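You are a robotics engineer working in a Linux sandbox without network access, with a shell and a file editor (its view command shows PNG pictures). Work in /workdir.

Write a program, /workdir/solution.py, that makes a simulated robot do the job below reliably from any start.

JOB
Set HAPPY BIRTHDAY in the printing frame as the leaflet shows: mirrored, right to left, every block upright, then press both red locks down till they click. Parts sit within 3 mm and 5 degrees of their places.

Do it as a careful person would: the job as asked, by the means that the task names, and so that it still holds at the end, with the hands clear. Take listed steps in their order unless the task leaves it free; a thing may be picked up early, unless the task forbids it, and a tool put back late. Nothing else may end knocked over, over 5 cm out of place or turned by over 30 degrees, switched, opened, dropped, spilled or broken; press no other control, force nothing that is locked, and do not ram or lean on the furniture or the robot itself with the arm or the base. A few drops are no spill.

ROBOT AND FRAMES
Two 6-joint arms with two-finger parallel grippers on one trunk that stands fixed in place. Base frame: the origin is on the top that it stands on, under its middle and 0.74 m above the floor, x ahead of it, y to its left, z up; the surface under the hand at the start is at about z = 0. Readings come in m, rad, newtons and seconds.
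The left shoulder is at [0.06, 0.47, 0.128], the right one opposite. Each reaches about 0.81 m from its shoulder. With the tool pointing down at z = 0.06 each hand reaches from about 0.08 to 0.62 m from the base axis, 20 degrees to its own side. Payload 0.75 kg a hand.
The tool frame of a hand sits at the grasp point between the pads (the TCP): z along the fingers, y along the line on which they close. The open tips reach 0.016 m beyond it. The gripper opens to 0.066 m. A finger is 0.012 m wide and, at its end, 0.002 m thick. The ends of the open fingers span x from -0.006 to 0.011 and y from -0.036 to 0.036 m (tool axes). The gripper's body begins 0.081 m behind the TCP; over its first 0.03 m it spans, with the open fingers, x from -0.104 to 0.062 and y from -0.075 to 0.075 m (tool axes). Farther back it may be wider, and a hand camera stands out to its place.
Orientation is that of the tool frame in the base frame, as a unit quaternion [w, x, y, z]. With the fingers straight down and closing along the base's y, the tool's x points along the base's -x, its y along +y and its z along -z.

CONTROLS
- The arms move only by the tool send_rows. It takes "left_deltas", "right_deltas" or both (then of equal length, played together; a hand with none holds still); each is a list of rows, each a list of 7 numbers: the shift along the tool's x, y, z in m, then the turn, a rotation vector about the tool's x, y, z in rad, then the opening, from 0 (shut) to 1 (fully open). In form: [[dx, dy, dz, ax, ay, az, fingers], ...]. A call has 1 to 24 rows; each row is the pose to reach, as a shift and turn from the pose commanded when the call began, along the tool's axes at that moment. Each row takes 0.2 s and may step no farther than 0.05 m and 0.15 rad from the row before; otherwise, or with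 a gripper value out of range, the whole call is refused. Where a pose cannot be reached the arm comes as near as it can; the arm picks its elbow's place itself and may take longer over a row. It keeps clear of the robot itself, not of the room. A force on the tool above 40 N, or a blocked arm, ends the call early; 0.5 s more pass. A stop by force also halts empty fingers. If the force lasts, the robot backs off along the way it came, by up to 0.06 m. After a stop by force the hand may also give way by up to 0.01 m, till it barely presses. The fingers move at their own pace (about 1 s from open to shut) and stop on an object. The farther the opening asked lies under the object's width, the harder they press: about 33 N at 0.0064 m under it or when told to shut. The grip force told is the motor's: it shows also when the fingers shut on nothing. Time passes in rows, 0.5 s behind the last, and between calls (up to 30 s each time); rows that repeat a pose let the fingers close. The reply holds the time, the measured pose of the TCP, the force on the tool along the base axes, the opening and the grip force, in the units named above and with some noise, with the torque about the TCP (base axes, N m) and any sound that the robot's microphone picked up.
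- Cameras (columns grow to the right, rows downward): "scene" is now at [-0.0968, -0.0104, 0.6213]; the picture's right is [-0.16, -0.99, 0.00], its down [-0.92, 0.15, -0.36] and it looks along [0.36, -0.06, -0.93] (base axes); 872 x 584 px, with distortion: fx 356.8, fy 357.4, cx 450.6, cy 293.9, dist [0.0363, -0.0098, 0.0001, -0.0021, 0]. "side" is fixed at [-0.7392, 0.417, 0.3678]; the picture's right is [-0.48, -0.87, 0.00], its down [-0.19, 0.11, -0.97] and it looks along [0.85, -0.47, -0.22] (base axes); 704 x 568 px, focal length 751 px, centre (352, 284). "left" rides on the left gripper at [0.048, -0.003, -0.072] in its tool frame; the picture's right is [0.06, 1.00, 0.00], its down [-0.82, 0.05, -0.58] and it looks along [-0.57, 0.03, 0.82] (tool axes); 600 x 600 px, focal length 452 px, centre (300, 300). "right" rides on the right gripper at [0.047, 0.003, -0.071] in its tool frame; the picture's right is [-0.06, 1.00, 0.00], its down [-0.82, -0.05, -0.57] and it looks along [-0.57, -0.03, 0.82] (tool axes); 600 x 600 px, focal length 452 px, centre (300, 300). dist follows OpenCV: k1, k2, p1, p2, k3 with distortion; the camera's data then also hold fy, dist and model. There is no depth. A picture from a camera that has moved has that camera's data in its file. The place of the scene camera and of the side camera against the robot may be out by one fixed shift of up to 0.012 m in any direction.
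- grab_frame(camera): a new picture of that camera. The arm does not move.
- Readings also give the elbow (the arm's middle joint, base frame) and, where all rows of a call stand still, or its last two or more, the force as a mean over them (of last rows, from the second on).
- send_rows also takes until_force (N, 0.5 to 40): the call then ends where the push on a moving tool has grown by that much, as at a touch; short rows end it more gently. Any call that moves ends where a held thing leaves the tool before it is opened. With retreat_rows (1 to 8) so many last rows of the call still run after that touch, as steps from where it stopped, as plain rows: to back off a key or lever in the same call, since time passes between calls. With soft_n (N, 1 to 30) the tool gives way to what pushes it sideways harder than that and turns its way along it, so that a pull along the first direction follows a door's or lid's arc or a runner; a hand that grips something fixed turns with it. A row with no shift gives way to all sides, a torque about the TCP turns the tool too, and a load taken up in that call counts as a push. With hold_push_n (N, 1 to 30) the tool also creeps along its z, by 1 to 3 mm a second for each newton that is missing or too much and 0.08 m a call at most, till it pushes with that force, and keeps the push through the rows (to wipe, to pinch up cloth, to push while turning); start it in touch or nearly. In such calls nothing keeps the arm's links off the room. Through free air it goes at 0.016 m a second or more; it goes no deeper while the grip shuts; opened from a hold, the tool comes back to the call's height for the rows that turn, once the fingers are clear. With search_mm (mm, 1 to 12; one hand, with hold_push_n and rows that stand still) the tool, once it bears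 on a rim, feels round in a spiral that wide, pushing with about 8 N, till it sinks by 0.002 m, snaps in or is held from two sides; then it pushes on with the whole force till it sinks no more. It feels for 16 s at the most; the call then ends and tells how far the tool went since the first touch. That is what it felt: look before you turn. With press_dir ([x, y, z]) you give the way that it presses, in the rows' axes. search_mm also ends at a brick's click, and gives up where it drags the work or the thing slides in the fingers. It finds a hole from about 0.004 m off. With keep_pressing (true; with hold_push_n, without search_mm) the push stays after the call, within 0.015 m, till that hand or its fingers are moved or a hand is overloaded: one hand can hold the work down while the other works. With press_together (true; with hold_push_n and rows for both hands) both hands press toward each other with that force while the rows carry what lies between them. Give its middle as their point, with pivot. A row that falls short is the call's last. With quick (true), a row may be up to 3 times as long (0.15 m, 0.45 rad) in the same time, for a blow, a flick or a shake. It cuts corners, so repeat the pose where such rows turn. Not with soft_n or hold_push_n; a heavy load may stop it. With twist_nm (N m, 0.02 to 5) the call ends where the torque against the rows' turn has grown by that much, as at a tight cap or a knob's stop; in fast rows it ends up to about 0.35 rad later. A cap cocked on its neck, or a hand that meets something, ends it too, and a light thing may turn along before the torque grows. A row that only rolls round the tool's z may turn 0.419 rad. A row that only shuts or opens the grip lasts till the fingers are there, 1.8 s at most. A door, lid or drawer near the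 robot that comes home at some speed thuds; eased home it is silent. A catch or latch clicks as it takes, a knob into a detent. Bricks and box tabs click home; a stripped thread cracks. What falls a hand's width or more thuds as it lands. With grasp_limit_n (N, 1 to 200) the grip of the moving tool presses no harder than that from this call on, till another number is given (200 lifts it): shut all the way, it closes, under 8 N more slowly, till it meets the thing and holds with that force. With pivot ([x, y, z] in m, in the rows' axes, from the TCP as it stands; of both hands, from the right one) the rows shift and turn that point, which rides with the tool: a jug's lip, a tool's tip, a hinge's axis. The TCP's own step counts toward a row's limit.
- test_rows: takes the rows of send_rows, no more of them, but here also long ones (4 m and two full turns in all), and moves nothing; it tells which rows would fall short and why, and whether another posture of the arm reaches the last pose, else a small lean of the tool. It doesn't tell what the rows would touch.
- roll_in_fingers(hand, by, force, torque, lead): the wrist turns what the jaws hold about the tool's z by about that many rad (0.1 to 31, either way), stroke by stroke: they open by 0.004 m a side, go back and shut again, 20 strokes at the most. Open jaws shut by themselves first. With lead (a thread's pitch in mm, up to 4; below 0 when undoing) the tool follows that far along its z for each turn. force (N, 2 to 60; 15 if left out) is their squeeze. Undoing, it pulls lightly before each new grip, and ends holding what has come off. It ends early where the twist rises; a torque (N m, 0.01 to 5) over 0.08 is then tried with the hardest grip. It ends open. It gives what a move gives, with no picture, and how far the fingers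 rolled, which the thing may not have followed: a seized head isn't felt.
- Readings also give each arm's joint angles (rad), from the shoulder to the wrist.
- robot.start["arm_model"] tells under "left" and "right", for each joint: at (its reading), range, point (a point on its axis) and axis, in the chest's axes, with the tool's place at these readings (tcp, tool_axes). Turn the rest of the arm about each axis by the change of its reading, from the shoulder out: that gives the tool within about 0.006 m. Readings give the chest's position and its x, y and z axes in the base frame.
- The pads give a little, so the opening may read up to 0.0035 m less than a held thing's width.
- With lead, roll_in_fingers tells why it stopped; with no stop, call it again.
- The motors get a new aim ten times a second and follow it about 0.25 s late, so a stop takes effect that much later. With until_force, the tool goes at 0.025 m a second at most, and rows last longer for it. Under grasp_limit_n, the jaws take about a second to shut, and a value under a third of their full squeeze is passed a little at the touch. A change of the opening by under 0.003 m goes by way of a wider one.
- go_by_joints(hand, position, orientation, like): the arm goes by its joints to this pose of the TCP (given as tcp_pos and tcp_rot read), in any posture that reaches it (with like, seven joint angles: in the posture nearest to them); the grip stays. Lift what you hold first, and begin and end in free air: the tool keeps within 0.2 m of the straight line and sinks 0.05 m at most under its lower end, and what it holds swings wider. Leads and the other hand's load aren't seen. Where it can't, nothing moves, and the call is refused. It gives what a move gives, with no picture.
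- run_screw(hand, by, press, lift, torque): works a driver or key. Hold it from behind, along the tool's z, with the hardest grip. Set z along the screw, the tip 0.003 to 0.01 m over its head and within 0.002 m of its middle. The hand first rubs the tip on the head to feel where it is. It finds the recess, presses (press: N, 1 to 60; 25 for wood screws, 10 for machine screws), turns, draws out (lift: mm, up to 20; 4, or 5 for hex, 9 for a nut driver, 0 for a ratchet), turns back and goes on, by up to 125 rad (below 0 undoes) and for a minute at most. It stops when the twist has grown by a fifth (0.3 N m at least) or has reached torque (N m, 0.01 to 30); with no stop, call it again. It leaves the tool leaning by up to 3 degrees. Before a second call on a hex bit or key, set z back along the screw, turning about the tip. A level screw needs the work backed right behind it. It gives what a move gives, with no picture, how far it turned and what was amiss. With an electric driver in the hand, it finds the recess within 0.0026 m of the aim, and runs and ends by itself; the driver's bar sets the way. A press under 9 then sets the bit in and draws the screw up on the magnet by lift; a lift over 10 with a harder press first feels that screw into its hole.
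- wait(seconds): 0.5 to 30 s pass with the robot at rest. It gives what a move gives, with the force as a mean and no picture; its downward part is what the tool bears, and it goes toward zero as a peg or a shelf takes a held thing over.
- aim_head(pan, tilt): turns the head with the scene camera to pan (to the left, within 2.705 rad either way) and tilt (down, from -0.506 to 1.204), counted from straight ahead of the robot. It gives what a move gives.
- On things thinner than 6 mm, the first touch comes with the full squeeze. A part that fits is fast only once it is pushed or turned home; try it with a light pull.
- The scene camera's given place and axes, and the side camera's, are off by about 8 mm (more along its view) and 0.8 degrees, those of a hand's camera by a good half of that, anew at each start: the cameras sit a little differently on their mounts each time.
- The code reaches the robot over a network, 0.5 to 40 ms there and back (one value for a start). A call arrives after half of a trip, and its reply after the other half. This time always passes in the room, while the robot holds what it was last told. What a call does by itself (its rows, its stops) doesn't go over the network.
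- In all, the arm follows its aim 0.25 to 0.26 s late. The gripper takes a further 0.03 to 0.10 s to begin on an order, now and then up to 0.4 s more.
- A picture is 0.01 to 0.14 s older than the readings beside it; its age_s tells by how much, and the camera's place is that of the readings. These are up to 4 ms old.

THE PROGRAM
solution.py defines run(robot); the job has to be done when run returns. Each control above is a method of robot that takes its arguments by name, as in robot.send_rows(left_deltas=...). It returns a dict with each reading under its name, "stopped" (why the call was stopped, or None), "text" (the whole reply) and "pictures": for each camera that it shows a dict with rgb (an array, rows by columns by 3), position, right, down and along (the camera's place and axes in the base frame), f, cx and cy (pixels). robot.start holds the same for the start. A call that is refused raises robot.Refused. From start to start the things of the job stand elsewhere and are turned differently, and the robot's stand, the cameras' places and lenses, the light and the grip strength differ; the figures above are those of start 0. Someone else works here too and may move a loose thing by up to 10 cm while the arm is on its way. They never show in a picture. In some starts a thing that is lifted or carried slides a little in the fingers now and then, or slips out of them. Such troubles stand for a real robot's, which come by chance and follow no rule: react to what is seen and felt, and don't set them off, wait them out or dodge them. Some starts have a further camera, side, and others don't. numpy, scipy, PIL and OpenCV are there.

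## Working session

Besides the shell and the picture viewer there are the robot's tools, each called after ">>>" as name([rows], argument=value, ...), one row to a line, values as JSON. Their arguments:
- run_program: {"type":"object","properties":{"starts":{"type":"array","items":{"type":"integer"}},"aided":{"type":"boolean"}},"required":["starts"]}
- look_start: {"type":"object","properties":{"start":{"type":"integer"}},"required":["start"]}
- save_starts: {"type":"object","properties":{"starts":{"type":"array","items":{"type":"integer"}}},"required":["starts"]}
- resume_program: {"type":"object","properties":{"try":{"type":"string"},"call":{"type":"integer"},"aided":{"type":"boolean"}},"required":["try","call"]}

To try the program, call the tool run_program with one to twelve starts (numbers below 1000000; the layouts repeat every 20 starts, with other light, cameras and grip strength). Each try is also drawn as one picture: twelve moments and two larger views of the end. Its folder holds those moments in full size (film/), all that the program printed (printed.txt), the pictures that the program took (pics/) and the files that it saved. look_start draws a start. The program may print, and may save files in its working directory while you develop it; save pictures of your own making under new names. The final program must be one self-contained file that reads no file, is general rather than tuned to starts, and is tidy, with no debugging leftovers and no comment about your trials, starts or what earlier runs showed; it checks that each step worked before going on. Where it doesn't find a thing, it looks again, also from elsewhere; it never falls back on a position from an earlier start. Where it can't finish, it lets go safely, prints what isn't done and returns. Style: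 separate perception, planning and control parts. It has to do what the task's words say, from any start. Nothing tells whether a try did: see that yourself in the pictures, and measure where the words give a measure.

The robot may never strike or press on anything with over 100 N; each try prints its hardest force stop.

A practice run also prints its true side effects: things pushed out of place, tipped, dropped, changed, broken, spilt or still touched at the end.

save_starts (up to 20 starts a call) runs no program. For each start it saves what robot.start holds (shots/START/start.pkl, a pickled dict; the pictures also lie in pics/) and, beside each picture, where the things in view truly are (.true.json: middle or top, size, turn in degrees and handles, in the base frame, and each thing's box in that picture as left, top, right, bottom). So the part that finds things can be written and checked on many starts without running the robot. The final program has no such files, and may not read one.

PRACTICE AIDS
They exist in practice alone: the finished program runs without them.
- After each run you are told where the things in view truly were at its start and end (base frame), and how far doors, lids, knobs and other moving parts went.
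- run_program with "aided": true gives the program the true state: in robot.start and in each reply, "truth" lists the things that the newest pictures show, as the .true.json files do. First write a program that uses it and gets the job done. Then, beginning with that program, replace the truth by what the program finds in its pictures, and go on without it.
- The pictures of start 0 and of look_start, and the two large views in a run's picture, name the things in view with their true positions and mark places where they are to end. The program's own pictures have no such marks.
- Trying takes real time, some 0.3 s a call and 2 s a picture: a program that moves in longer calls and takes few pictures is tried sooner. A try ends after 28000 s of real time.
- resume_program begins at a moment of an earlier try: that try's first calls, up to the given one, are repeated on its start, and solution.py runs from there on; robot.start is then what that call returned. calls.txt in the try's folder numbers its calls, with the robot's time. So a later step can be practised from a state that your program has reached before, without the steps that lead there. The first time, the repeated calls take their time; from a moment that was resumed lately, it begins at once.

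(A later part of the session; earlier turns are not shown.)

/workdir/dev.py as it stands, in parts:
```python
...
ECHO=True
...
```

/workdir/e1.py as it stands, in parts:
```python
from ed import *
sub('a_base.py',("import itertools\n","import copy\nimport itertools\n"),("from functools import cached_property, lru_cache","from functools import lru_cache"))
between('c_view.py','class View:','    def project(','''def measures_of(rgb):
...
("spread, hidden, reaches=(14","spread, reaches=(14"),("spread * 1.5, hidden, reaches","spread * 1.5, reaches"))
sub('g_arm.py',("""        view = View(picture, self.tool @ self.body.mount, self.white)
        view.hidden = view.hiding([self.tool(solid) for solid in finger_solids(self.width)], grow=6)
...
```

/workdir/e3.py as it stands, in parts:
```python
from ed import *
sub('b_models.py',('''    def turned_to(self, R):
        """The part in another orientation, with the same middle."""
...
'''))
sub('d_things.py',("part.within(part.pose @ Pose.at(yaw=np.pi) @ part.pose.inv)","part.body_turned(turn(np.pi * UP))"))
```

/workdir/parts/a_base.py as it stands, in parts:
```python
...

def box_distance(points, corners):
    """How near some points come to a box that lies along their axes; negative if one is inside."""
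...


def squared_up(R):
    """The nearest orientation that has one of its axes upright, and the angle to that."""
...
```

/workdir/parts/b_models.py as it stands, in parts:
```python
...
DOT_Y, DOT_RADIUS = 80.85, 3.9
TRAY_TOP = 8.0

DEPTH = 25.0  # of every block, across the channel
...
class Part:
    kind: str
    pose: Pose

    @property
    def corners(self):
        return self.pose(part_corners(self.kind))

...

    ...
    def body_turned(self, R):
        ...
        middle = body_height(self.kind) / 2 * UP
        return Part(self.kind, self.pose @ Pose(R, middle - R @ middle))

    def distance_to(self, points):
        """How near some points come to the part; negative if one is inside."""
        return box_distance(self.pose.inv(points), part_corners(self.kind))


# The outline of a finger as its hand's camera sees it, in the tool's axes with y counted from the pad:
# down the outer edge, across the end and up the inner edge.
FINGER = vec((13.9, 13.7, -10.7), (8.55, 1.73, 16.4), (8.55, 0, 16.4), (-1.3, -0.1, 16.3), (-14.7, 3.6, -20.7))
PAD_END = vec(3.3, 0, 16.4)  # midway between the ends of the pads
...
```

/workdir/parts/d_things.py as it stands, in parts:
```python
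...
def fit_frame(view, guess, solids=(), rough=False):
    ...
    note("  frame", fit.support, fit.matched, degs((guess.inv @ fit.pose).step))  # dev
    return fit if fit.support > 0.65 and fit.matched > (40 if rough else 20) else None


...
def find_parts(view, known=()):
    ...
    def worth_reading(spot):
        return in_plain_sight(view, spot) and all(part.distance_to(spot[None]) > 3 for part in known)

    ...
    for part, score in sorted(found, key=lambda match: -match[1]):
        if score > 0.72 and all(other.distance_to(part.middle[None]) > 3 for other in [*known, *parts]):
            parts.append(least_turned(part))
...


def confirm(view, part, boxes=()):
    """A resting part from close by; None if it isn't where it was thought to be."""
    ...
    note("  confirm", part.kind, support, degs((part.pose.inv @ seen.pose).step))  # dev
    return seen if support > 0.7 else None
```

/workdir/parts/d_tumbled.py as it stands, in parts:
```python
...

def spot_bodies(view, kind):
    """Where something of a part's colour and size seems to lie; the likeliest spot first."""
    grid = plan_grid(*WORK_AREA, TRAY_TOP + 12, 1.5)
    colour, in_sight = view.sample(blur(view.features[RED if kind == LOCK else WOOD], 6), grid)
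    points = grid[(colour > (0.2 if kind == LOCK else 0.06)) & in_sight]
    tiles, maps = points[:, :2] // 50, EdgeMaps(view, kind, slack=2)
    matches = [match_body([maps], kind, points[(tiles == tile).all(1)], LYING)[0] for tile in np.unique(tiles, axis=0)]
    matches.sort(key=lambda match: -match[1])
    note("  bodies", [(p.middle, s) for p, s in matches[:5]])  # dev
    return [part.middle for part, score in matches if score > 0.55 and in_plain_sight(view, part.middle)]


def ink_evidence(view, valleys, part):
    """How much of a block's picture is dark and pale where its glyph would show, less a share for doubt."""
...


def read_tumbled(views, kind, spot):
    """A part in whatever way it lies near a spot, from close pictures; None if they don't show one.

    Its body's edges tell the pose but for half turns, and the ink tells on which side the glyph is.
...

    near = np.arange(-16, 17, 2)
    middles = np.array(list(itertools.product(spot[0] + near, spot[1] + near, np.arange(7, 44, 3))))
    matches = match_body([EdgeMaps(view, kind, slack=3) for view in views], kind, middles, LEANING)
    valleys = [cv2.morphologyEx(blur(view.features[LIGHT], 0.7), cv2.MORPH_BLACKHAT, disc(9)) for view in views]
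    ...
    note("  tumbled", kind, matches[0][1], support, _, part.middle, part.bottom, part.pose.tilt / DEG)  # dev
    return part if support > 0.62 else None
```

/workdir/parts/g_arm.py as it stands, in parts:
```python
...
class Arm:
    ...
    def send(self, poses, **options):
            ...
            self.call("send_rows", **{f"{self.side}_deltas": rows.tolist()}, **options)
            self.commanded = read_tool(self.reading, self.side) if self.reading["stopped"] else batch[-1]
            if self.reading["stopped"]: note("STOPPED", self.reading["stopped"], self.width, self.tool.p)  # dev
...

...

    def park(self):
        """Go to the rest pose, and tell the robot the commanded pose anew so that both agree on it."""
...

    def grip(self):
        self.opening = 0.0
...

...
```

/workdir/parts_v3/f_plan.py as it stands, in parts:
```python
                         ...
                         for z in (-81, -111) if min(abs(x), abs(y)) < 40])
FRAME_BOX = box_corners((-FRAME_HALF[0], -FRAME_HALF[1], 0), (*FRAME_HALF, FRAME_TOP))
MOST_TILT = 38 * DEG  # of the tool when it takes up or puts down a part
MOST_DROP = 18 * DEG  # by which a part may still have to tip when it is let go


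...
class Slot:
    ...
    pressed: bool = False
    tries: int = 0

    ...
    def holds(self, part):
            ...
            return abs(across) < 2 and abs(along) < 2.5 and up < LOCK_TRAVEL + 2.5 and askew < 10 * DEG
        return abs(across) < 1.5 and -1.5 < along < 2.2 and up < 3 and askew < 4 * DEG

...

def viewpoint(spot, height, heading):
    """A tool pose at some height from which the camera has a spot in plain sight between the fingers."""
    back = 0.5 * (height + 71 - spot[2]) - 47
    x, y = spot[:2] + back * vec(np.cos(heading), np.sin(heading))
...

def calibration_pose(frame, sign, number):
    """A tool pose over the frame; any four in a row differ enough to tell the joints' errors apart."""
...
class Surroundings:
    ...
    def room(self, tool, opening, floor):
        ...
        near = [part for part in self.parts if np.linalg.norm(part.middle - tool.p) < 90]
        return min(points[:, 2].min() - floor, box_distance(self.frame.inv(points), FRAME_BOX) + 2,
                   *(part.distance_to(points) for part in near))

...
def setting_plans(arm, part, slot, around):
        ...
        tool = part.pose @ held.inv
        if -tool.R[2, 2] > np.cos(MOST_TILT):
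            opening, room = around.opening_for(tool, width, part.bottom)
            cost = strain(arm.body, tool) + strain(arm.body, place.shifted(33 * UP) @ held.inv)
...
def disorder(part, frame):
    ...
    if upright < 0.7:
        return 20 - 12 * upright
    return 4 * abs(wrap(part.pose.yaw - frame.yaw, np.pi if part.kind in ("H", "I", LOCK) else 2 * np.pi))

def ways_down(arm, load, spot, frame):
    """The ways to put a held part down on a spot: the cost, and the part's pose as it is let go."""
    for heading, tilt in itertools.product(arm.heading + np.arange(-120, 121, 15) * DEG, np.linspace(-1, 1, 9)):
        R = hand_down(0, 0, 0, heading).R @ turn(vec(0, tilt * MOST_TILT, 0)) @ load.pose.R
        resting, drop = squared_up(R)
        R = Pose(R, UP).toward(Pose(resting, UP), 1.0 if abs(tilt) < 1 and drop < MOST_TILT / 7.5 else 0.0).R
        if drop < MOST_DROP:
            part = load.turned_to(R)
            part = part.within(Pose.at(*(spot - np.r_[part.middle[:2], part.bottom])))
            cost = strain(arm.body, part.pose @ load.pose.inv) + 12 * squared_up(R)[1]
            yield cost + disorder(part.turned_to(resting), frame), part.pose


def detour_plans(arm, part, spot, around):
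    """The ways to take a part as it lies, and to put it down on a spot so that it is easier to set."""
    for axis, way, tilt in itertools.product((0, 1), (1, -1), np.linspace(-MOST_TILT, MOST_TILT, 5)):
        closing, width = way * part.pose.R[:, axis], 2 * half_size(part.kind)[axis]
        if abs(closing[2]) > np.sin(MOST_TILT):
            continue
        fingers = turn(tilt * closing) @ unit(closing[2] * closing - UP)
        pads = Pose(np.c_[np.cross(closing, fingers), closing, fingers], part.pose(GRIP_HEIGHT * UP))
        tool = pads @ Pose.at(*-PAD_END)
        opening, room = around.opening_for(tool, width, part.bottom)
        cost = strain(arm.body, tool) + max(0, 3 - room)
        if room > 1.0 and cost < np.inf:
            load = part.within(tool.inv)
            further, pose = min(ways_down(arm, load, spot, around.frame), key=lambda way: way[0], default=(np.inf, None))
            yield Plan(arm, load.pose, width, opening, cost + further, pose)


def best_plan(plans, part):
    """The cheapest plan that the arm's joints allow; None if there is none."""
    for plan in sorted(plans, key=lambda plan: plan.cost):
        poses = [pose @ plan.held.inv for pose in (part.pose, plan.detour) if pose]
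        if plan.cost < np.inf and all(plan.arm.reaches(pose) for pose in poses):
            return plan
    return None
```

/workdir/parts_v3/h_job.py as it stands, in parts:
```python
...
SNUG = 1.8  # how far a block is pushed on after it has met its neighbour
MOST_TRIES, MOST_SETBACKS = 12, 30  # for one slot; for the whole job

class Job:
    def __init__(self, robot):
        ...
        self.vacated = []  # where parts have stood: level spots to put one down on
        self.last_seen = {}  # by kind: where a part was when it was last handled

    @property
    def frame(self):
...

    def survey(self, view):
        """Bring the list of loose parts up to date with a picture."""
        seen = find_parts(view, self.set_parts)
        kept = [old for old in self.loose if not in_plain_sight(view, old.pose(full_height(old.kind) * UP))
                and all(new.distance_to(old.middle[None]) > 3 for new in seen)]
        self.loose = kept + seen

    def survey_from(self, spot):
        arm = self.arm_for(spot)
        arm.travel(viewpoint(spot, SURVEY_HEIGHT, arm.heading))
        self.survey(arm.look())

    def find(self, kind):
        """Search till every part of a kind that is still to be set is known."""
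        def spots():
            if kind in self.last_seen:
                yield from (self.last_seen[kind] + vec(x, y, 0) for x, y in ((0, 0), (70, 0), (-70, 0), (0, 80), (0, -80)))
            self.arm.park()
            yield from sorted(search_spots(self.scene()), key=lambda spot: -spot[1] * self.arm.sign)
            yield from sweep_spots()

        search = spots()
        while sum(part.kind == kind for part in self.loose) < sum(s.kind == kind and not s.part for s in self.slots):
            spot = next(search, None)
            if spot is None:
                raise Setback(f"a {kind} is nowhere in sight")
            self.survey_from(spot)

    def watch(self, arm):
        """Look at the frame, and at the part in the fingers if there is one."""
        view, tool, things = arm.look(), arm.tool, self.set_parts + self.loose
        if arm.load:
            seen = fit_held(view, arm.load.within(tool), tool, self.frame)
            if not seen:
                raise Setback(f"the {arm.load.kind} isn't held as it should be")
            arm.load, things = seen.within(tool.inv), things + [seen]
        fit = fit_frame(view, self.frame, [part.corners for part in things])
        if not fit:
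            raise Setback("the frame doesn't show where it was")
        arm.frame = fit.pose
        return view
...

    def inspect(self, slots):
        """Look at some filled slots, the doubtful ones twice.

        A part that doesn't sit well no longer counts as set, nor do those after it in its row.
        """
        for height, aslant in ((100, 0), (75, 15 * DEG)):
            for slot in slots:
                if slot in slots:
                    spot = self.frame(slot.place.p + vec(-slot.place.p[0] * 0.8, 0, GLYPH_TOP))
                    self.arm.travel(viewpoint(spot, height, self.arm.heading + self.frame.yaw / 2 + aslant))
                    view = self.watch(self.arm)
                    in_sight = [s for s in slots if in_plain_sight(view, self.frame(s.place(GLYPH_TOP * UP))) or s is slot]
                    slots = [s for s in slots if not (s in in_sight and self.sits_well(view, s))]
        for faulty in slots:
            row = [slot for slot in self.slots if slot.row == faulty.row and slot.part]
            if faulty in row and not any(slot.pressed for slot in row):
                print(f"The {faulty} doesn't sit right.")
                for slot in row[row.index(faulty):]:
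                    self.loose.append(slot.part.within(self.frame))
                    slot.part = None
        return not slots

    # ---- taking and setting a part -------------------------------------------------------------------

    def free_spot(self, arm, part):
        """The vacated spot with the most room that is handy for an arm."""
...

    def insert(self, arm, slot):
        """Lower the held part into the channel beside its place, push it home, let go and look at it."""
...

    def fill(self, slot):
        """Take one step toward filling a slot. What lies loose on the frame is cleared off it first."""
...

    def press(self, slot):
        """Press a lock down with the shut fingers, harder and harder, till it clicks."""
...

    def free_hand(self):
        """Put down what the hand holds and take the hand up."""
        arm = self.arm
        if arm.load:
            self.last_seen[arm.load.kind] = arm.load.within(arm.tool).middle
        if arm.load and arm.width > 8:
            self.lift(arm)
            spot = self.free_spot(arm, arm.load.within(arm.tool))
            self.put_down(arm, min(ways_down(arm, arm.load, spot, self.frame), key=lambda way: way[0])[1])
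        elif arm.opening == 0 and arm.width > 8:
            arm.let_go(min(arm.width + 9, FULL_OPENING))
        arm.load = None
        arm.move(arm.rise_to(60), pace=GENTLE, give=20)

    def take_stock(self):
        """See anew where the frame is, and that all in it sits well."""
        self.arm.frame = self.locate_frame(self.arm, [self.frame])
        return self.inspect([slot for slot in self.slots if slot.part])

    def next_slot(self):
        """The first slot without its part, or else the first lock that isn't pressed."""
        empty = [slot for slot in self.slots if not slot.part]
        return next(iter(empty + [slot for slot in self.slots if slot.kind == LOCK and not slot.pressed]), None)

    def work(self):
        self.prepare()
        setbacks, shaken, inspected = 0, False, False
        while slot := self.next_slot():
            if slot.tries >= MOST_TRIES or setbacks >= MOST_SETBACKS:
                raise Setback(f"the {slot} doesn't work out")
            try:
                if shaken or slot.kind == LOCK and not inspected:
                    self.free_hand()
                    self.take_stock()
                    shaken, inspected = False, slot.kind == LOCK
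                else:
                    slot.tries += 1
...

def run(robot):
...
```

```bash
cd /workdir; cat > e4.py <<'E'
from ed import *
sub('b_models.py',('''    kind: str
    pose: Pose

    @property
    def corners''','''    kind: str
    pose: Pose
    tumbled: bool = False  # it can't be read from one picture, as a part that stands on the table can

    @property
    def corners'''))
sub('d_things.py',("if score > 0.72 and all","if score > 0.79 and all"),
('''def confirm(view, part, boxes=()):''','''def confirm(view, part, boxes=()):'''),
("    return seen if support > 0.7 else None","    return seen if support > (0.5 if part.tumbled else 0.7) else None"),
("fit.support > 0.65 and","fit.support > 0.6 and"))
between('d_tumbled.py','def spot_bodies','def ink_evidence','''def spot_bodies(view, kind):
    """Where something of a part's colour and size seems to lie; the likeliest spot first."""
    grid = plan_grid(*WORK_AREA, TRAY_TOP + 12, 1.5)
    colour, in_sight = view.sample(blur(view.features[RED if kind == LOCK else WOOD], 6), grid)
    points = grid[(colour > (0.2 if kind == LOCK else 0.06)) & in_sight]
    tiles, maps = points[:, :2] // 50, [EdgeMaps(view, kind, slack=2)]
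    matches = [match_body(maps, kind, points[(tiles == tile).all(1)], LYING)[0] for tile in np.unique(tiles, axis=0)]
    matches.sort(key=lambda match: -match[1])
    note("  bodies", [(p.middle, s) for p, s in matches[:5]])  # dev
    return [part.middle for part, score in matches if score > 0.68 and in_plain_sight(view, part.middle)]


''')
sub('d_tumbled.py',('''def read_tumbled(views, kind, spot):
    """A part in whatever way it lies near a spot, from close pictures; None if they don't show one.
''','''def read_tumbled(views, kind, spot, known):
    """A part in whatever way it lies near a spot, from close pictures; None if they show only known ones.
'''),
('''    near = np.arange(-16, 17, 2)
    middles = np.array(list(itertools.product(spot[0] + near, spot[1] + near, np.arange(7, 44, 3))))
''','''    def is_free(middles):
        return np.all([box_distances(part.pose.inv(middles), part_corners(part.kind)) > 5 for part in known], 0)

    near = np.arange(-18, 19, 2)
    middles = np.array(list(itertools.product(spot[0] + near, spot[1] + near, np.arange(7, 44, 3))))
    middles = middles[is_free(middles)] if known else middles
'''),
("    return part if support > 0.62 else None","    return replace(part, tumbled=True) if support > 0.65 and is_free(part.middle[None]) else None"))
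between('a_base.py','def box_distance','def squared_up','''def box_distances(points, corners):
    """How near each of some points comes to a box that lies along their axes; negative inside it."""
    beyond = np.maximum(corners.min(0) - points, points - corners.max(0))
    return np.linalg.norm(np.maximum(beyond, 0), axis=-1) + np.minimum(beyond.max(-1), 0)


''')
between('b_models.py','    def distance_to','\n\n# The outline of a finger','''

def clearance(points, parts):
    """How near a point, or each of several, comes to the nearest of some parts; negative inside one."""
    distances = [box_distances(part.pose.inv(points), part_corners(part.kind)) for part in parts]
    return np.min([np.full(np.shape(points)[:-1], np.inf), *distances], 0)
''')
sub('b_models.py',("middle - R @ middle))\n\n\n\n","middle - R @ middle))\n\n\n"))
sub('d_tumbled.py',('''    def is_free(middles):
        return np.all([box_distances(part.pose.inv(middles), part_corners(part.kind)) > 5 for part in known], 0)

''',''),("middles[is_free(middles)] if known else middles","middles[clearance(middles, known) > 5]"),("is_free(part.middle[None])","clearance(part.middle, known) > 5"))
sub('d_things.py',("all(part.distance_to(spot[None]) > 3 for part in known)","clearance(spot, known) > 3"),
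("all(other.distance_to(part.middle[None]) > 3 for other in [*known, *parts])","clearance(part.middle, [*known, *parts]) > 3"))
sub('f_plan.py',('''        return min(points[:, 2].min() - floor, box_distance(self.frame.inv(points), FRAME_BOX) + 2,
                   *(part.distance_to(points) for part in near))''','''        over_frame = box_distances(self.frame.inv(points), FRAME_BOX) + 2
        return np.min([points[:, 2] - floor, over_frame, clearance(points, near)])'''),
("MOST_TILT = 38 * DEG  # of the tool when it takes up or puts down a part\n","TILTS = np.linspace(-32, 46, 6) * DEG  # at which a part can be taken or put down; above 0 the camera dips\n"),
("np.cos(MOST_TILT):\n            opening","np.cos(TILTS[-1]):\n            opening"),
("-1.5 < along < 2.2","-2 < along < 2.8"),
("return 20 - 12 * upright","return 60 - 30 * upright"))
between('f_plan.py','def ways_down',None,'''def ways_down(arm, load, spot, frame):
    """The ways to put a held part down on a spot: the cost, and the part's pose as it is let go."""
    for face in (*load.pose.R.T, *-load.pose.R.T):
        needed = np.arctan2(face[0], face[2])  # the tilt that brings this face to the bottom
        tilt = np.clip(needed, TILTS[0], TILTS[-1])
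        if abs(face[1]) > 0.5 or abs(needed - tilt) > MOST_DROP:
            continue
        for heading in arm.heading + np.arange(-120, 121, 15) * DEG:
            part = load.turned_to(hand_down(0, 0, 0, heading).R @ turn(vec(0, -tilt, 0)) @ load.pose.R)
            part = part.within(Pose.at(*(spot - np.r_[part.middle[:2], part.bottom])))
            resting, drop = squared_up(part.pose.R)
            cost = strain(arm.body, part.pose @ load.pose.inv) + 12 * drop + disorder(part.turned_to(resting), frame)
            yield cost, part.pose


def detour_plans(arm, part, spots, around):
    """The ways to take a part as it lies, and to put it down on a spot so that it is easier to set."""
    for axis, way, tilt, rise in itertools.product((0, 1), (1, -1), TILTS, (0, 3.5)):
        closing, width = way * part.pose.R[:, axis], 2 * half_size(part.kind)[axis]
        if abs(closing[2]) > 0.65:
            continue
        fingers = turn(-tilt * closing) @ unit(closing[2] * closing - UP)
        pads = Pose(np.c_[np.cross(closing, fingers), closing, fingers], part.pose(GRIP_HEIGHT * UP) + rise * UP)
        tool = pads @ Pose.at(*-PAD_END)
        opening, room = around.opening_for(tool, width, part.bottom)
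        cost = strain(arm.body, tool) + max(0, 3 - room) + rise
        if room > 1.0 and cost < np.inf:
            load = part.within(tool.inv)
            for spot in spots:
                for further, pose in ways_down(arm, load, spot, around.frame):
                    yield Plan(arm, load.pose, width, opening, cost + further, pose)


def free_spots(arm, vacated, others):
    """The two of some vacated spots that have the most room and are handy for an arm."""
    def merit(spot):
        from_shoulder = np.linalg.norm((spot - arm.chain.points[1])[:2])
        return min(clearance(spot, others), 60) - abs(from_shoulder - 300) / 10

    ranked = sorted(vacated, key=merit, reverse=True)
    return ranked[:1] + [spot for spot in ranked if np.linalg.norm(spot - ranked[0]) > 30 and merit(spot) > 20][:1]


def best_plan(plans, part):
    """The cheapest plan that the arm's joints allow; None if there is none."""
    for plan in sorted(plans, key=lambda plan: plan.cost):
        poses = [pose @ plan.held.inv for pose in (part.pose, plan.detour) if pose]
        if plan.cost < np.inf and all(plan.arm.reaches(pose) for pose in poses):
            return plan
    return None

''')
sub('f_plan.py',("TILTS = np.linspace(-32, 46, 6) * DEG","TILTS = vec(-32, -16, 0, 16, 32, 46) * DEG"),
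('''def calibration_pose''','''def close_viewpoints(spot, heading):
    """Tool poses for a close look at a spot: from the left, from nearly straight above and from the right."""
    return [viewpoint(spot, 100, heading + aslant * DEG, slope) for aslant, slope in ((-40, 0.55), (0, 0.2), (40, 0.55))]


def calibration_pose'''),
("def viewpoint(spot, height, heading):","def viewpoint(spot, height, heading, slope=0.5):"),("back = 0.5 * (height","back = slope * (height"))
sub('g_arm.py',('''self.commanded = read_tool(self.reading, self.side) if self.reading["stopped"] else batch[-1]''','''self.commanded = lead(self.chain, self.joints, 0) if self.reading["stopped"] else batch[-1]'''))
between('g_arm.py','    def park(','    def grip','''    def restate_command(self):
        """Tell the robot the commanded pose anew. Rows count from it, and a stop leaves it unknown."""
        x, y, z, w = Rotation.from_matrix(self.commanded.R).as_quat().tolist()
        self.call("go_by_joints", hand=self.side, position=(self.commanded.p / 1000).tolist(),
                  orientation=[w, x, y, z], like=self.reading[f"{self.side}_joint angles"])

    def park(self):
        self.travel(rest_pose(self.sign))
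        self.restate_command()

''')

between('h_job.py','    def survey(self','    def watch(','''    def survey(self, view):
        """Bring the list of loose parts up to date with a picture."""
        def unaffected(part):
            top = part.pose(full_height(part.kind) * UP)
            return part.tumbled or not in_plain_sight(view, top) and clearance(part.middle, seen) > 3

        seen = find_parts(view, self.set_parts + [part for part in self.loose if part.tumbled])
        self.loose = [part for part in self.loose if unaffected(part)] + seen

    def survey_from(self, spot):
        arm = self.arm_for(spot)
        arm.travel(viewpoint(spot, SURVEY_HEIGHT, arm.heading))
        view = arm.look()
        self.survey(view)
        return view

    def examine(self, kind, spot):
        """Look closely, from three sides, for a part that lies at a spot in whatever way."""
        views = []
        for pose in close_viewpoints(spot, self.arm.heading):
            self.arm.travel(pose)
            views.append(self.arm.look())
        part = read_tumbled(views, kind, spot, self.set_parts + self.loose)
        if part:
            self.loose.append(part)

    def misses(self, kind):
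        """Whether a part of a kind that is still to be set isn't known."""
        wanted = sum(slot.kind == kind and not slot.part for slot in self.slots)
        return sum(part.kind == kind for part in self.loose) < wanted

    def places_to_look(self, kind):
        """Round where a part was last handled, then wherever the head sees wood, then everywhere."""
        if kind in self.last_seen:
            yield from self.last_seen[kind] + vec((0, 0, 0), (80, 0, 0), (-80, 0, 0), (0, 100, 0), (0, -100, 0))
        self.arm.park()
        yield from sorted(search_spots(self.scene()), key=lambda spot: -spot[1] * self.arm.sign)
        yield from sweep_spots()

    def find(self, kind):
        """Search till every part of a kind that is still to be set is known, upright or not."""
        places, examined = self.places_to_look(kind), []
        likely = [self.last_seen[kind]] if kind in self.last_seen else []
        while self.misses(kind):
            place = next(places, None)
            if place is None:
                raise Setback(f"the {kind} is nowhere in sight")
            view = self.survey_from(place)
            if self.misses(kind):
                known = [self.frame(BAR_BOX)] + [part.corners for part in self.set_parts + self.loose]
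                for spot in spot_bodies(view.behind(known, grow=2), kind) + likely:
                    if self.misses(kind) and all(np.linalg.norm((spot - old)[:2]) > 12 for old in examined):
                        examined.append(spot)
                        self.examine(kind, spot)

''')
sub('f_plan.py',("FRAME_BOX = box_corners((-FRAME_HALF[0], -FRAME_HALF[1], 0), (*FRAME_HALF, FRAME_TOP))\n",""))
sub('b_models.py',("TRAY_TOP = 8.0\n","""FRAME_BOX = box_corners((-FRAME_HALF[0], -FRAME_HALF[1], 0), (*FRAME_HALF, FRAME_TOP))
BAR_BOX = box_corners((BAR_X[0], -BAR_HALF_LENGTH, FRAME_TOP), (BAR_X[1], BAR_HALF_LENGTH, BAR_TOP))
TRAY_TOP = 8.0
"""))
between('h_job.py','    def inspect(','    # ---- taking','''    def inspect(self, slots):
        """Look at some filled slots, the doubtful ones twice; whether all sit well.

        A part that doesn't sit well no longer counts as set, nor do those after it in its row.
        """
        doubtful = list(slots)
        for (height, aslant), slot in itertools.product(((100, 0), (75, 15 * DEG)), slots):
            if slot in doubtful:
                spot = self.frame(vec(0.2 * slot.place.p[0], slot.place.p[1], FRAME_FLOOR + GLYPH_TOP))
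                self.arm.travel(viewpoint(spot, height, self.arm.heading + self.frame.yaw / 2 + aslant))
                view = self.watch(self.arm)
                for other in list(doubtful):
                    in_sight = other is slot or in_plain_sight(view, self.frame(other.place(GLYPH_TOP * UP)))
                    if in_sight and self.sits_well(view, other):
                        doubtful.remove(other)
        for faulty in doubtful:
            row = [slot for slot in self.slots if slot.row == faulty.row and slot.part]
            if faulty in row and not any(slot.pressed for slot in row):
                print(f"The {faulty} doesn't sit right.")
                for slot in row[row.index(faulty):]:
                    self.loose.append(slot.part.within(self.frame))
                    slot.part = None
        return not doubtful

''')
between('h_job.py','    def free_spot(','    def insert(','''    def spots_for(self, arm, part):
        """Where an arm could put a part down."""
        others = [other for other in self.loose if other is not part]
        return free_spots(arm, self.vacated or [np.r_[part.middle[:2], part.bottom]], others)

    def plan(self, arms, part, slot):
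        """Straight into the slot if there is one and a way, else by a detour over a free spot."""
        direct = (setting_plans(arm, part, slot, self.surroundings(arm, part)) for arm in arms if slot)
        detours = (detour_plans(arm, part, self.spots_for(arm, part), self.surroundings(arm, part)) for arm in arms)
        plan = best_plan(itertools.chain(*direct), part) or best_plan(itertools.chain(*detours), part)
        if not plan:
            self.loose.remove(part)
            raise Setback(f"the {part.kind} can't be gripped as it seems to lie")
        note("plan", part.kind, plan.arm.side, plan.cost, plan.opening, "lean", np.arccos(-plan.held.R[2, 2]) / DEG, plan.detour and degs(plan.detour.step))  # dev
        return plan

    def lost_sight_of(self, part):
        """The setback for a part that isn't seen as expected, after a closer look at its place."""
        if self.misses(part.kind):
            self.examine(part.kind, part.middle)
        return Setback(f"the {part.kind} no longer lies as it did")

    def approach(self, part, slot):
        """Bring a hand just over a part, with two more looks at it; the part as it then shows, and the plan."""
        plan = self.plan(self.arms, part, slot)
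        arm = self.use(plan.arm)
        if part.tumbled:
            self.loose.remove(part)
            self.examine(part.kind, part.middle)
        else:
            arm.travel(backed(part.pose @ plan.held.inv, 70))
            self.survey(arm.look())
        again = [new for new in self.loose if new.kind == part.kind and np.linalg.norm(new.middle - part.middle) < 20]
        if not again:
            raise self.lost_sight_of(part)
        part = again[0]
        plan = self.plan([arm], part, slot)
        if part.tumbled:
            arm.travel(backed(part.pose @ plan.held.inv, 70))
        arm.opening = plan.opening
        arm.move(backed(part.pose @ plan.held.inv, 23))
        seen = confirm(arm.look(), part)
        self.loose.remove(part)
        if not seen:
            raise self.lost_sight_of(part)
        resting, askew = squared_up(seen.pose.R)
        return seen.turned_to(resting) if askew < 5 * DEG else seen, plan

    def pick(self, part, slot):
        """Take a part up; the plan by which it is held."""
        self.last_seen[part.kind] = part.middle
        part, plan = self.approach(part, slot)
        arm, grasp = plan.arm, part.pose @ plan.held.inv
        arm.settle(backed(grasp, 23), (2.5, (plan.opening - plan.width) / 6, 4, 2, 2, 2))
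        arm.move(grasp, pace=GENTLE, give=5)
        arm.settle(grasp, (1.2, 1.2, 0.9, 1.5, 1.5, 1.5))
        held = arm.tool.inv @ part.pose
        arm.grip()
        note("  width", arm.width, arm.reading[arm.side + "_grasp_force"], held.p)  # dev
        if abs(arm.width - plan.width) > 2.5:
            raise Setback(f"the fingers didn't get hold of the {part.kind}")
        arm.load = Part(part.kind, Pose(plan.held.R, plan.held.p + (held.p - plan.held.p) * (1, 0, 1)))
        if part.bottom < TRAY_TOP + 2.5 and part.pose.tilt < DEG and not on_frame(part, self.frame, 30):
            self.vacated.append(np.r_[part.middle[:2], part.bottom])
        self.lift(arm)
        return plan

    def lift(self, arm):
        bottom = arm.load.within(arm.tool).bottom
        arm.move(arm.tool.shifted(UP * max(CARRY_HEIGHT - bottom, 10 if bottom < 38 else 0)), pace=GENTLE, give=12)

    def put_down(self, arm, pose):
        part, tool = Part(arm.load.kind, pose), pose @ arm.load.pose.inv
        arm.move(tool.shifted(UP * (CARRY_HEIGHT - part.bottom)))
        arm.move(tool.shifted(6 * UP), pace=GENTLE)
        arm.move(tool, pace=CREEP)
        arm.let_go(arm.width + 10)
        resting = part.turned_to(squared_up(pose.R)[0])
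        resting = resting.within(Pose.at(z=part.bottom - resting.bottom))
        self.loose.append(replace(resting, tumbled=resting.pose.tilt > DEG))
        self.last_seen[part.kind] = resting.middle
        arm.move(backed(arm.tool, 35), pace=GENTLE)

''')
between('h_job.py','    def fill(','    def press(','''    def bring(self, part, slot=None):
        """Put a part into a slot, or else down on a free spot in a way that makes it easier to set."""
        plan = self.pick(part, slot)
        if plan.detour:
            self.put_down(plan.arm, plan.detour)
        else:
            self.insert(plan.arm, slot)

''')
between('h_job.py','    def free_hand(','def run(robot)','''    def free_hand(self):
        """Take the hand up and put down what it holds."""
        arm = self.arm
        if arm.load:
            self.last_seen[arm.load.kind] = arm.load.within(arm.tool).middle
        if arm.width < 8:
            arm.load = None
        elif arm.opening == 0 and not arm.load:
            arm.let_go(min(arm.width + 9, FULL_OPENING))
        arm.move(arm.rise_to(55), pace=GENTLE, give=20)
        arm.restate_command()
        if arm.load:
            ways = (way for spot in self.spots_for(arm, arm.load.within(arm.tool))
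                    for way in ways_down(arm, arm.load, spot, self.frame))
            for cost, pose in sorted(ways, key=lambda way: way[0]):
                if cost < np.inf and arm.reaches(pose @ arm.load.pose.inv):
                    return self.put_down(arm, pose)
            raise Setback(f"there is no way to put the {arm.load.kind} down")

    def next_slot(self):
        """The first slot without its part, or else the first lock that isn't pressed."""
        empty = [slot for slot in self.slots if not slot.part]
        return next(iter(empty + [slot for slot in self.slots if slot.kind == LOCK and not slot.pressed]), None)

    def inspect_all(self):
        sound = self.inspect([slot for slot in self.slots if slot.part])
        self.unchecked = False
        return sound

    def step(self, slot):
        """Take one step toward finishing a slot. What lies loose on the frame is cleared off it first."""
        self.find(slot.kind)
        in_the_way = [part for part in self.loose if on_frame(part, self.frame)]
        if in_the_way:
            self.bring(max(in_the_way, key=lambda part: (part.tumbled, part.bottom > 12, part.middle[1])))
        elif self.unchecked:
            self.inspect_all()
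        elif slot.part:
            self.press(slot)
        else:
            parts = [part for part in self.loose if part.kind == slot.kind]
            self.bring(min(parts, key=lambda part: (not part.tumbled, part.middle[1])), slot)
            self.unchecked = slot is self.slots[-3] and slot.part is not None

    def work(self):
        self.prepare()
        setbacks, shaken = 0, False
        while slot := self.next_slot():
            if slot.steps >= MOST_STEPS or setbacks >= MOST_SETBACKS:
                raise Setback(f"the {slot} doesn't work out")
            slot.steps += 1
            try:
                if shaken:
                    self.free_hand()
                    self.arm.frame = self.locate_frame(self.arm, [self.frame])
                    shaken = False
                self.step(slot)
            except Setback as setback:
                print(f"{slot}: {setback}")
                note("SETBACK", str(slot), setback)  # dev
                setbacks, shaken, self.unchecked = setbacks + 1, True, True
        if not self.inspect_all():
            print("The last look leaves a doubt whether all sits well.")

    def finish(self):
        """Take the hand back to rest, empty, and tell how far the job has come."""
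        for _ in range(3):
            try:
                self.free_hand()
                self.arm.park()
                break
            except Setback as setback:
                print(f"The {self.arm.side} hand isn't back at rest: {setback}")
        undone = [f"set the {slot}" for slot in self.slots if not slot.part]
        undone += [f"press the {slot}" for slot in self.slots if slot.kind == LOCK and not slot.pressed]
        print("Not done: " + "; ".join(undone) if undone else "Both rows are set and locked.")


''')
sub('h_job.py',("MOST_TRIES, MOST_SETBACKS = 12, 30","MOST_STEPS, MOST_SETBACKS = 30, 30"),
("        self.last_seen = {}  # by kind: where a part was when it was last handled\n","        self.last_seen = {}  # by kind: where a part was when it was last handled\n        self.unchecked = False  # whether all that is set needs a look before the work goes on\n"))
sub('f_plan.py',("    tries: int = 0","    steps: int = 0  # that have been taken for its sake"))
E
python3 e4.py; grep -n "distance_to\|box_distance(\|MOST_TILT" parts/*.py; cat > t30.py <<'E'
exec(open('dev.py').read())
R=Replay('017_start20');R.count=0;job=Job(R)
for a in job.arms:a.frame=Pose.at(165,13,0,-4*DEG)
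def lying(kind,x,y,z,yaw,rv):
    p=Part(kind,Pose(turn(yaw*UP)@turn(vec(*rv)),vec(0,0,0)));return p.within(Pose.at(*(vec(x,y,z)-np.r_[p.middle[:2],p.bottom])))
rng=np.random.RandomState(int(sys.argv[1]));ECHO=False;H=np.pi/2
for n in range(int(sys.argv[2])):
    kind=rng.choice(list('HAPYBIRTD')+[LOCK,CANDLES]);slot=[s for s in job.slots if s.kind==kind][0]
    x,y,z=[(rng.uniform(40,270),rng.choice([-1,1])*rng.uniform(150,330),8),(rng.uniform(120,210),rng.uniform(-90,90),16.6),(rng.uniform(240,290),rng.uniform(-120,120),0)][n%3]
    p=lying(kind,x,y,z,rng.uniform(-3.14,3.14),[(H,0,0),(-H,0,0),(0,H,0),(0,-H,0),(0,2*H,0)][rng.randint(5)])
    job.vacated=[vec(120,-235,8),vec(180,-175,8),vec(60,-235,8)][:1+n%3]+[vec(115,240,8)]*(n%2)
    print(kind,p.middle.round(),int(p.pose.tilt/DEG),end=': ')
    for k in range(6):
        job.loose=[p];t=time.time()
        try:pl=job.plan(job.arms,p,slot if k or n%3!=1 else None)
        except Setback as e:print('NONE',end='');break
        if not pl.detour:print('set',pl.arm.side[0],end='');break
        q=Part(kind,pl.detour);r,drop=squared_up(q.pose.R);p=q.turned_to(r);p=p.within(Pose.at(z=q.bottom-p.bottom))
        print(f"{pl.arm.side[0]} c{pl.cost:.0f} drop{drop/DEG:.0f} -> tilt{p.pose.tilt/DEG:.0f} yaw{p.pose.yaw/DEG:.0f} ({time.time()-t:.0f}s) |",end=' ')
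    print()
E
python3 t30.py 0 24
```

```text
I [234. 248.  21.] 89: l c14 drop12 -> tilt0 yaw-75 (0s) | set r
A [155.  60.  28.] 89: l c8 drop12 -> tilt0 yaw-0 (0s) | set l
P [272. -86.  12.] 89: r c10 drop12 -> tilt0 yaw-0 (0s) | set r
B [ 149. -289.   20.] 180: r c67 drop12 -> tilt90 yaw75 (0s) | r c9 drop12 -> tilt0 yaw0 (0s) | set r
A [175.  72.  29.] 89: r c8 drop12 -> tilt0 yaw0 (0s) | set r
P [272. 110.  12.] 180: l c67 drop12 -> tilt90 yaw-165 (0s) | l c12 drop12 -> tilt0 yaw-60 (0s) | set l
Y [ 269. -196.   19.] 89: r c8 drop12 -> tilt0 yaw0 (0s) | set r
I [121.  22.  29.] 89: l c8 drop12 -> tilt0 yaw180 (0s) | l c1 drop0 -> tilt0 yaw180 (0s) | l c1 drop0 -> tilt0 yaw180 (0s) | l c1 drop0 -> tilt0 yaw180 (0s) | l c1 drop0 -> tilt0 yaw180 (0s) | l c1 drop0 -> tilt0 yaw180 (0s) | 
H [258.  -5.  13.] 89: r c8 drop12 -> tilt0 yaw0 (0s) | set r
Y [199. 306.  19.] 89: l c8 drop12 -> tilt0 yaw-0 (0s) | set l
P [144. -18.  26.] 89: r c8 drop12 -> tilt0 yaw0 (0s) | set r
P [260.  95.  12.] 89: r c8 drop12 -> tilt0 yaw0 (0s) | set r
H [235. 171.  19.] 89: l c16 drop12 -> tilt0 yaw180 (0s) | r c1 drop0 -> tilt0 yaw-180 (0s) | r c1 drop0 -> tilt0 yaw-180 (0s) | r c1 drop0 -> tilt0 yaw-180 (0s) | r c1 drop0 -> tilt0 yaw-180 (0s) | r c1 drop0 -> tilt0 yaw-180 (0s) | 
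H [141. -19.  27.] 89: r c8 drop12 -> tilt0 yaw0 (0s) | set r
D [258.  12.  11.] 89: l c20 drop12 -> tilt0 yaw60 (0s) | set r
D [139. 175.  21.] 89: l c9 drop12 -> tilt0 yaw-0 (0s) | set l
D [133.  66.  29.] 89: l c14 drop12 -> tilt0 yaw60 (0s) | set r
B [263.  53.  10.] 89: l c10 drop12 -> tilt0 yaw-0 (0s) | set l
candles [ 93. 215.  20.] 179: r c68 drop12 -> tilt90 yaw-105 (0s) | r c8 drop12 -> tilt0 yaw0 (0s) | set r
H [205.  19.  29.] 89: l c9 drop12 -> tilt0 yaw-0 (0s) | set l
D [269.  55.  12.] 180: r c68 drop12 -> tilt90 yaw165 (0s) | r c12 drop12 -> tilt0 yaw60 (0s) | set r
P [  83. -253.   18.] 89: r c10 drop12 -> tilt0 yaw0 (0s) | set r
R [136. -86.  27.] 89: r c8 drop12 -> tilt0 yaw0 (0s) | set r
A [251.  92.  12.] 89: l c14 drop12 -> tilt0 yaw-0 (0s) | set l
```

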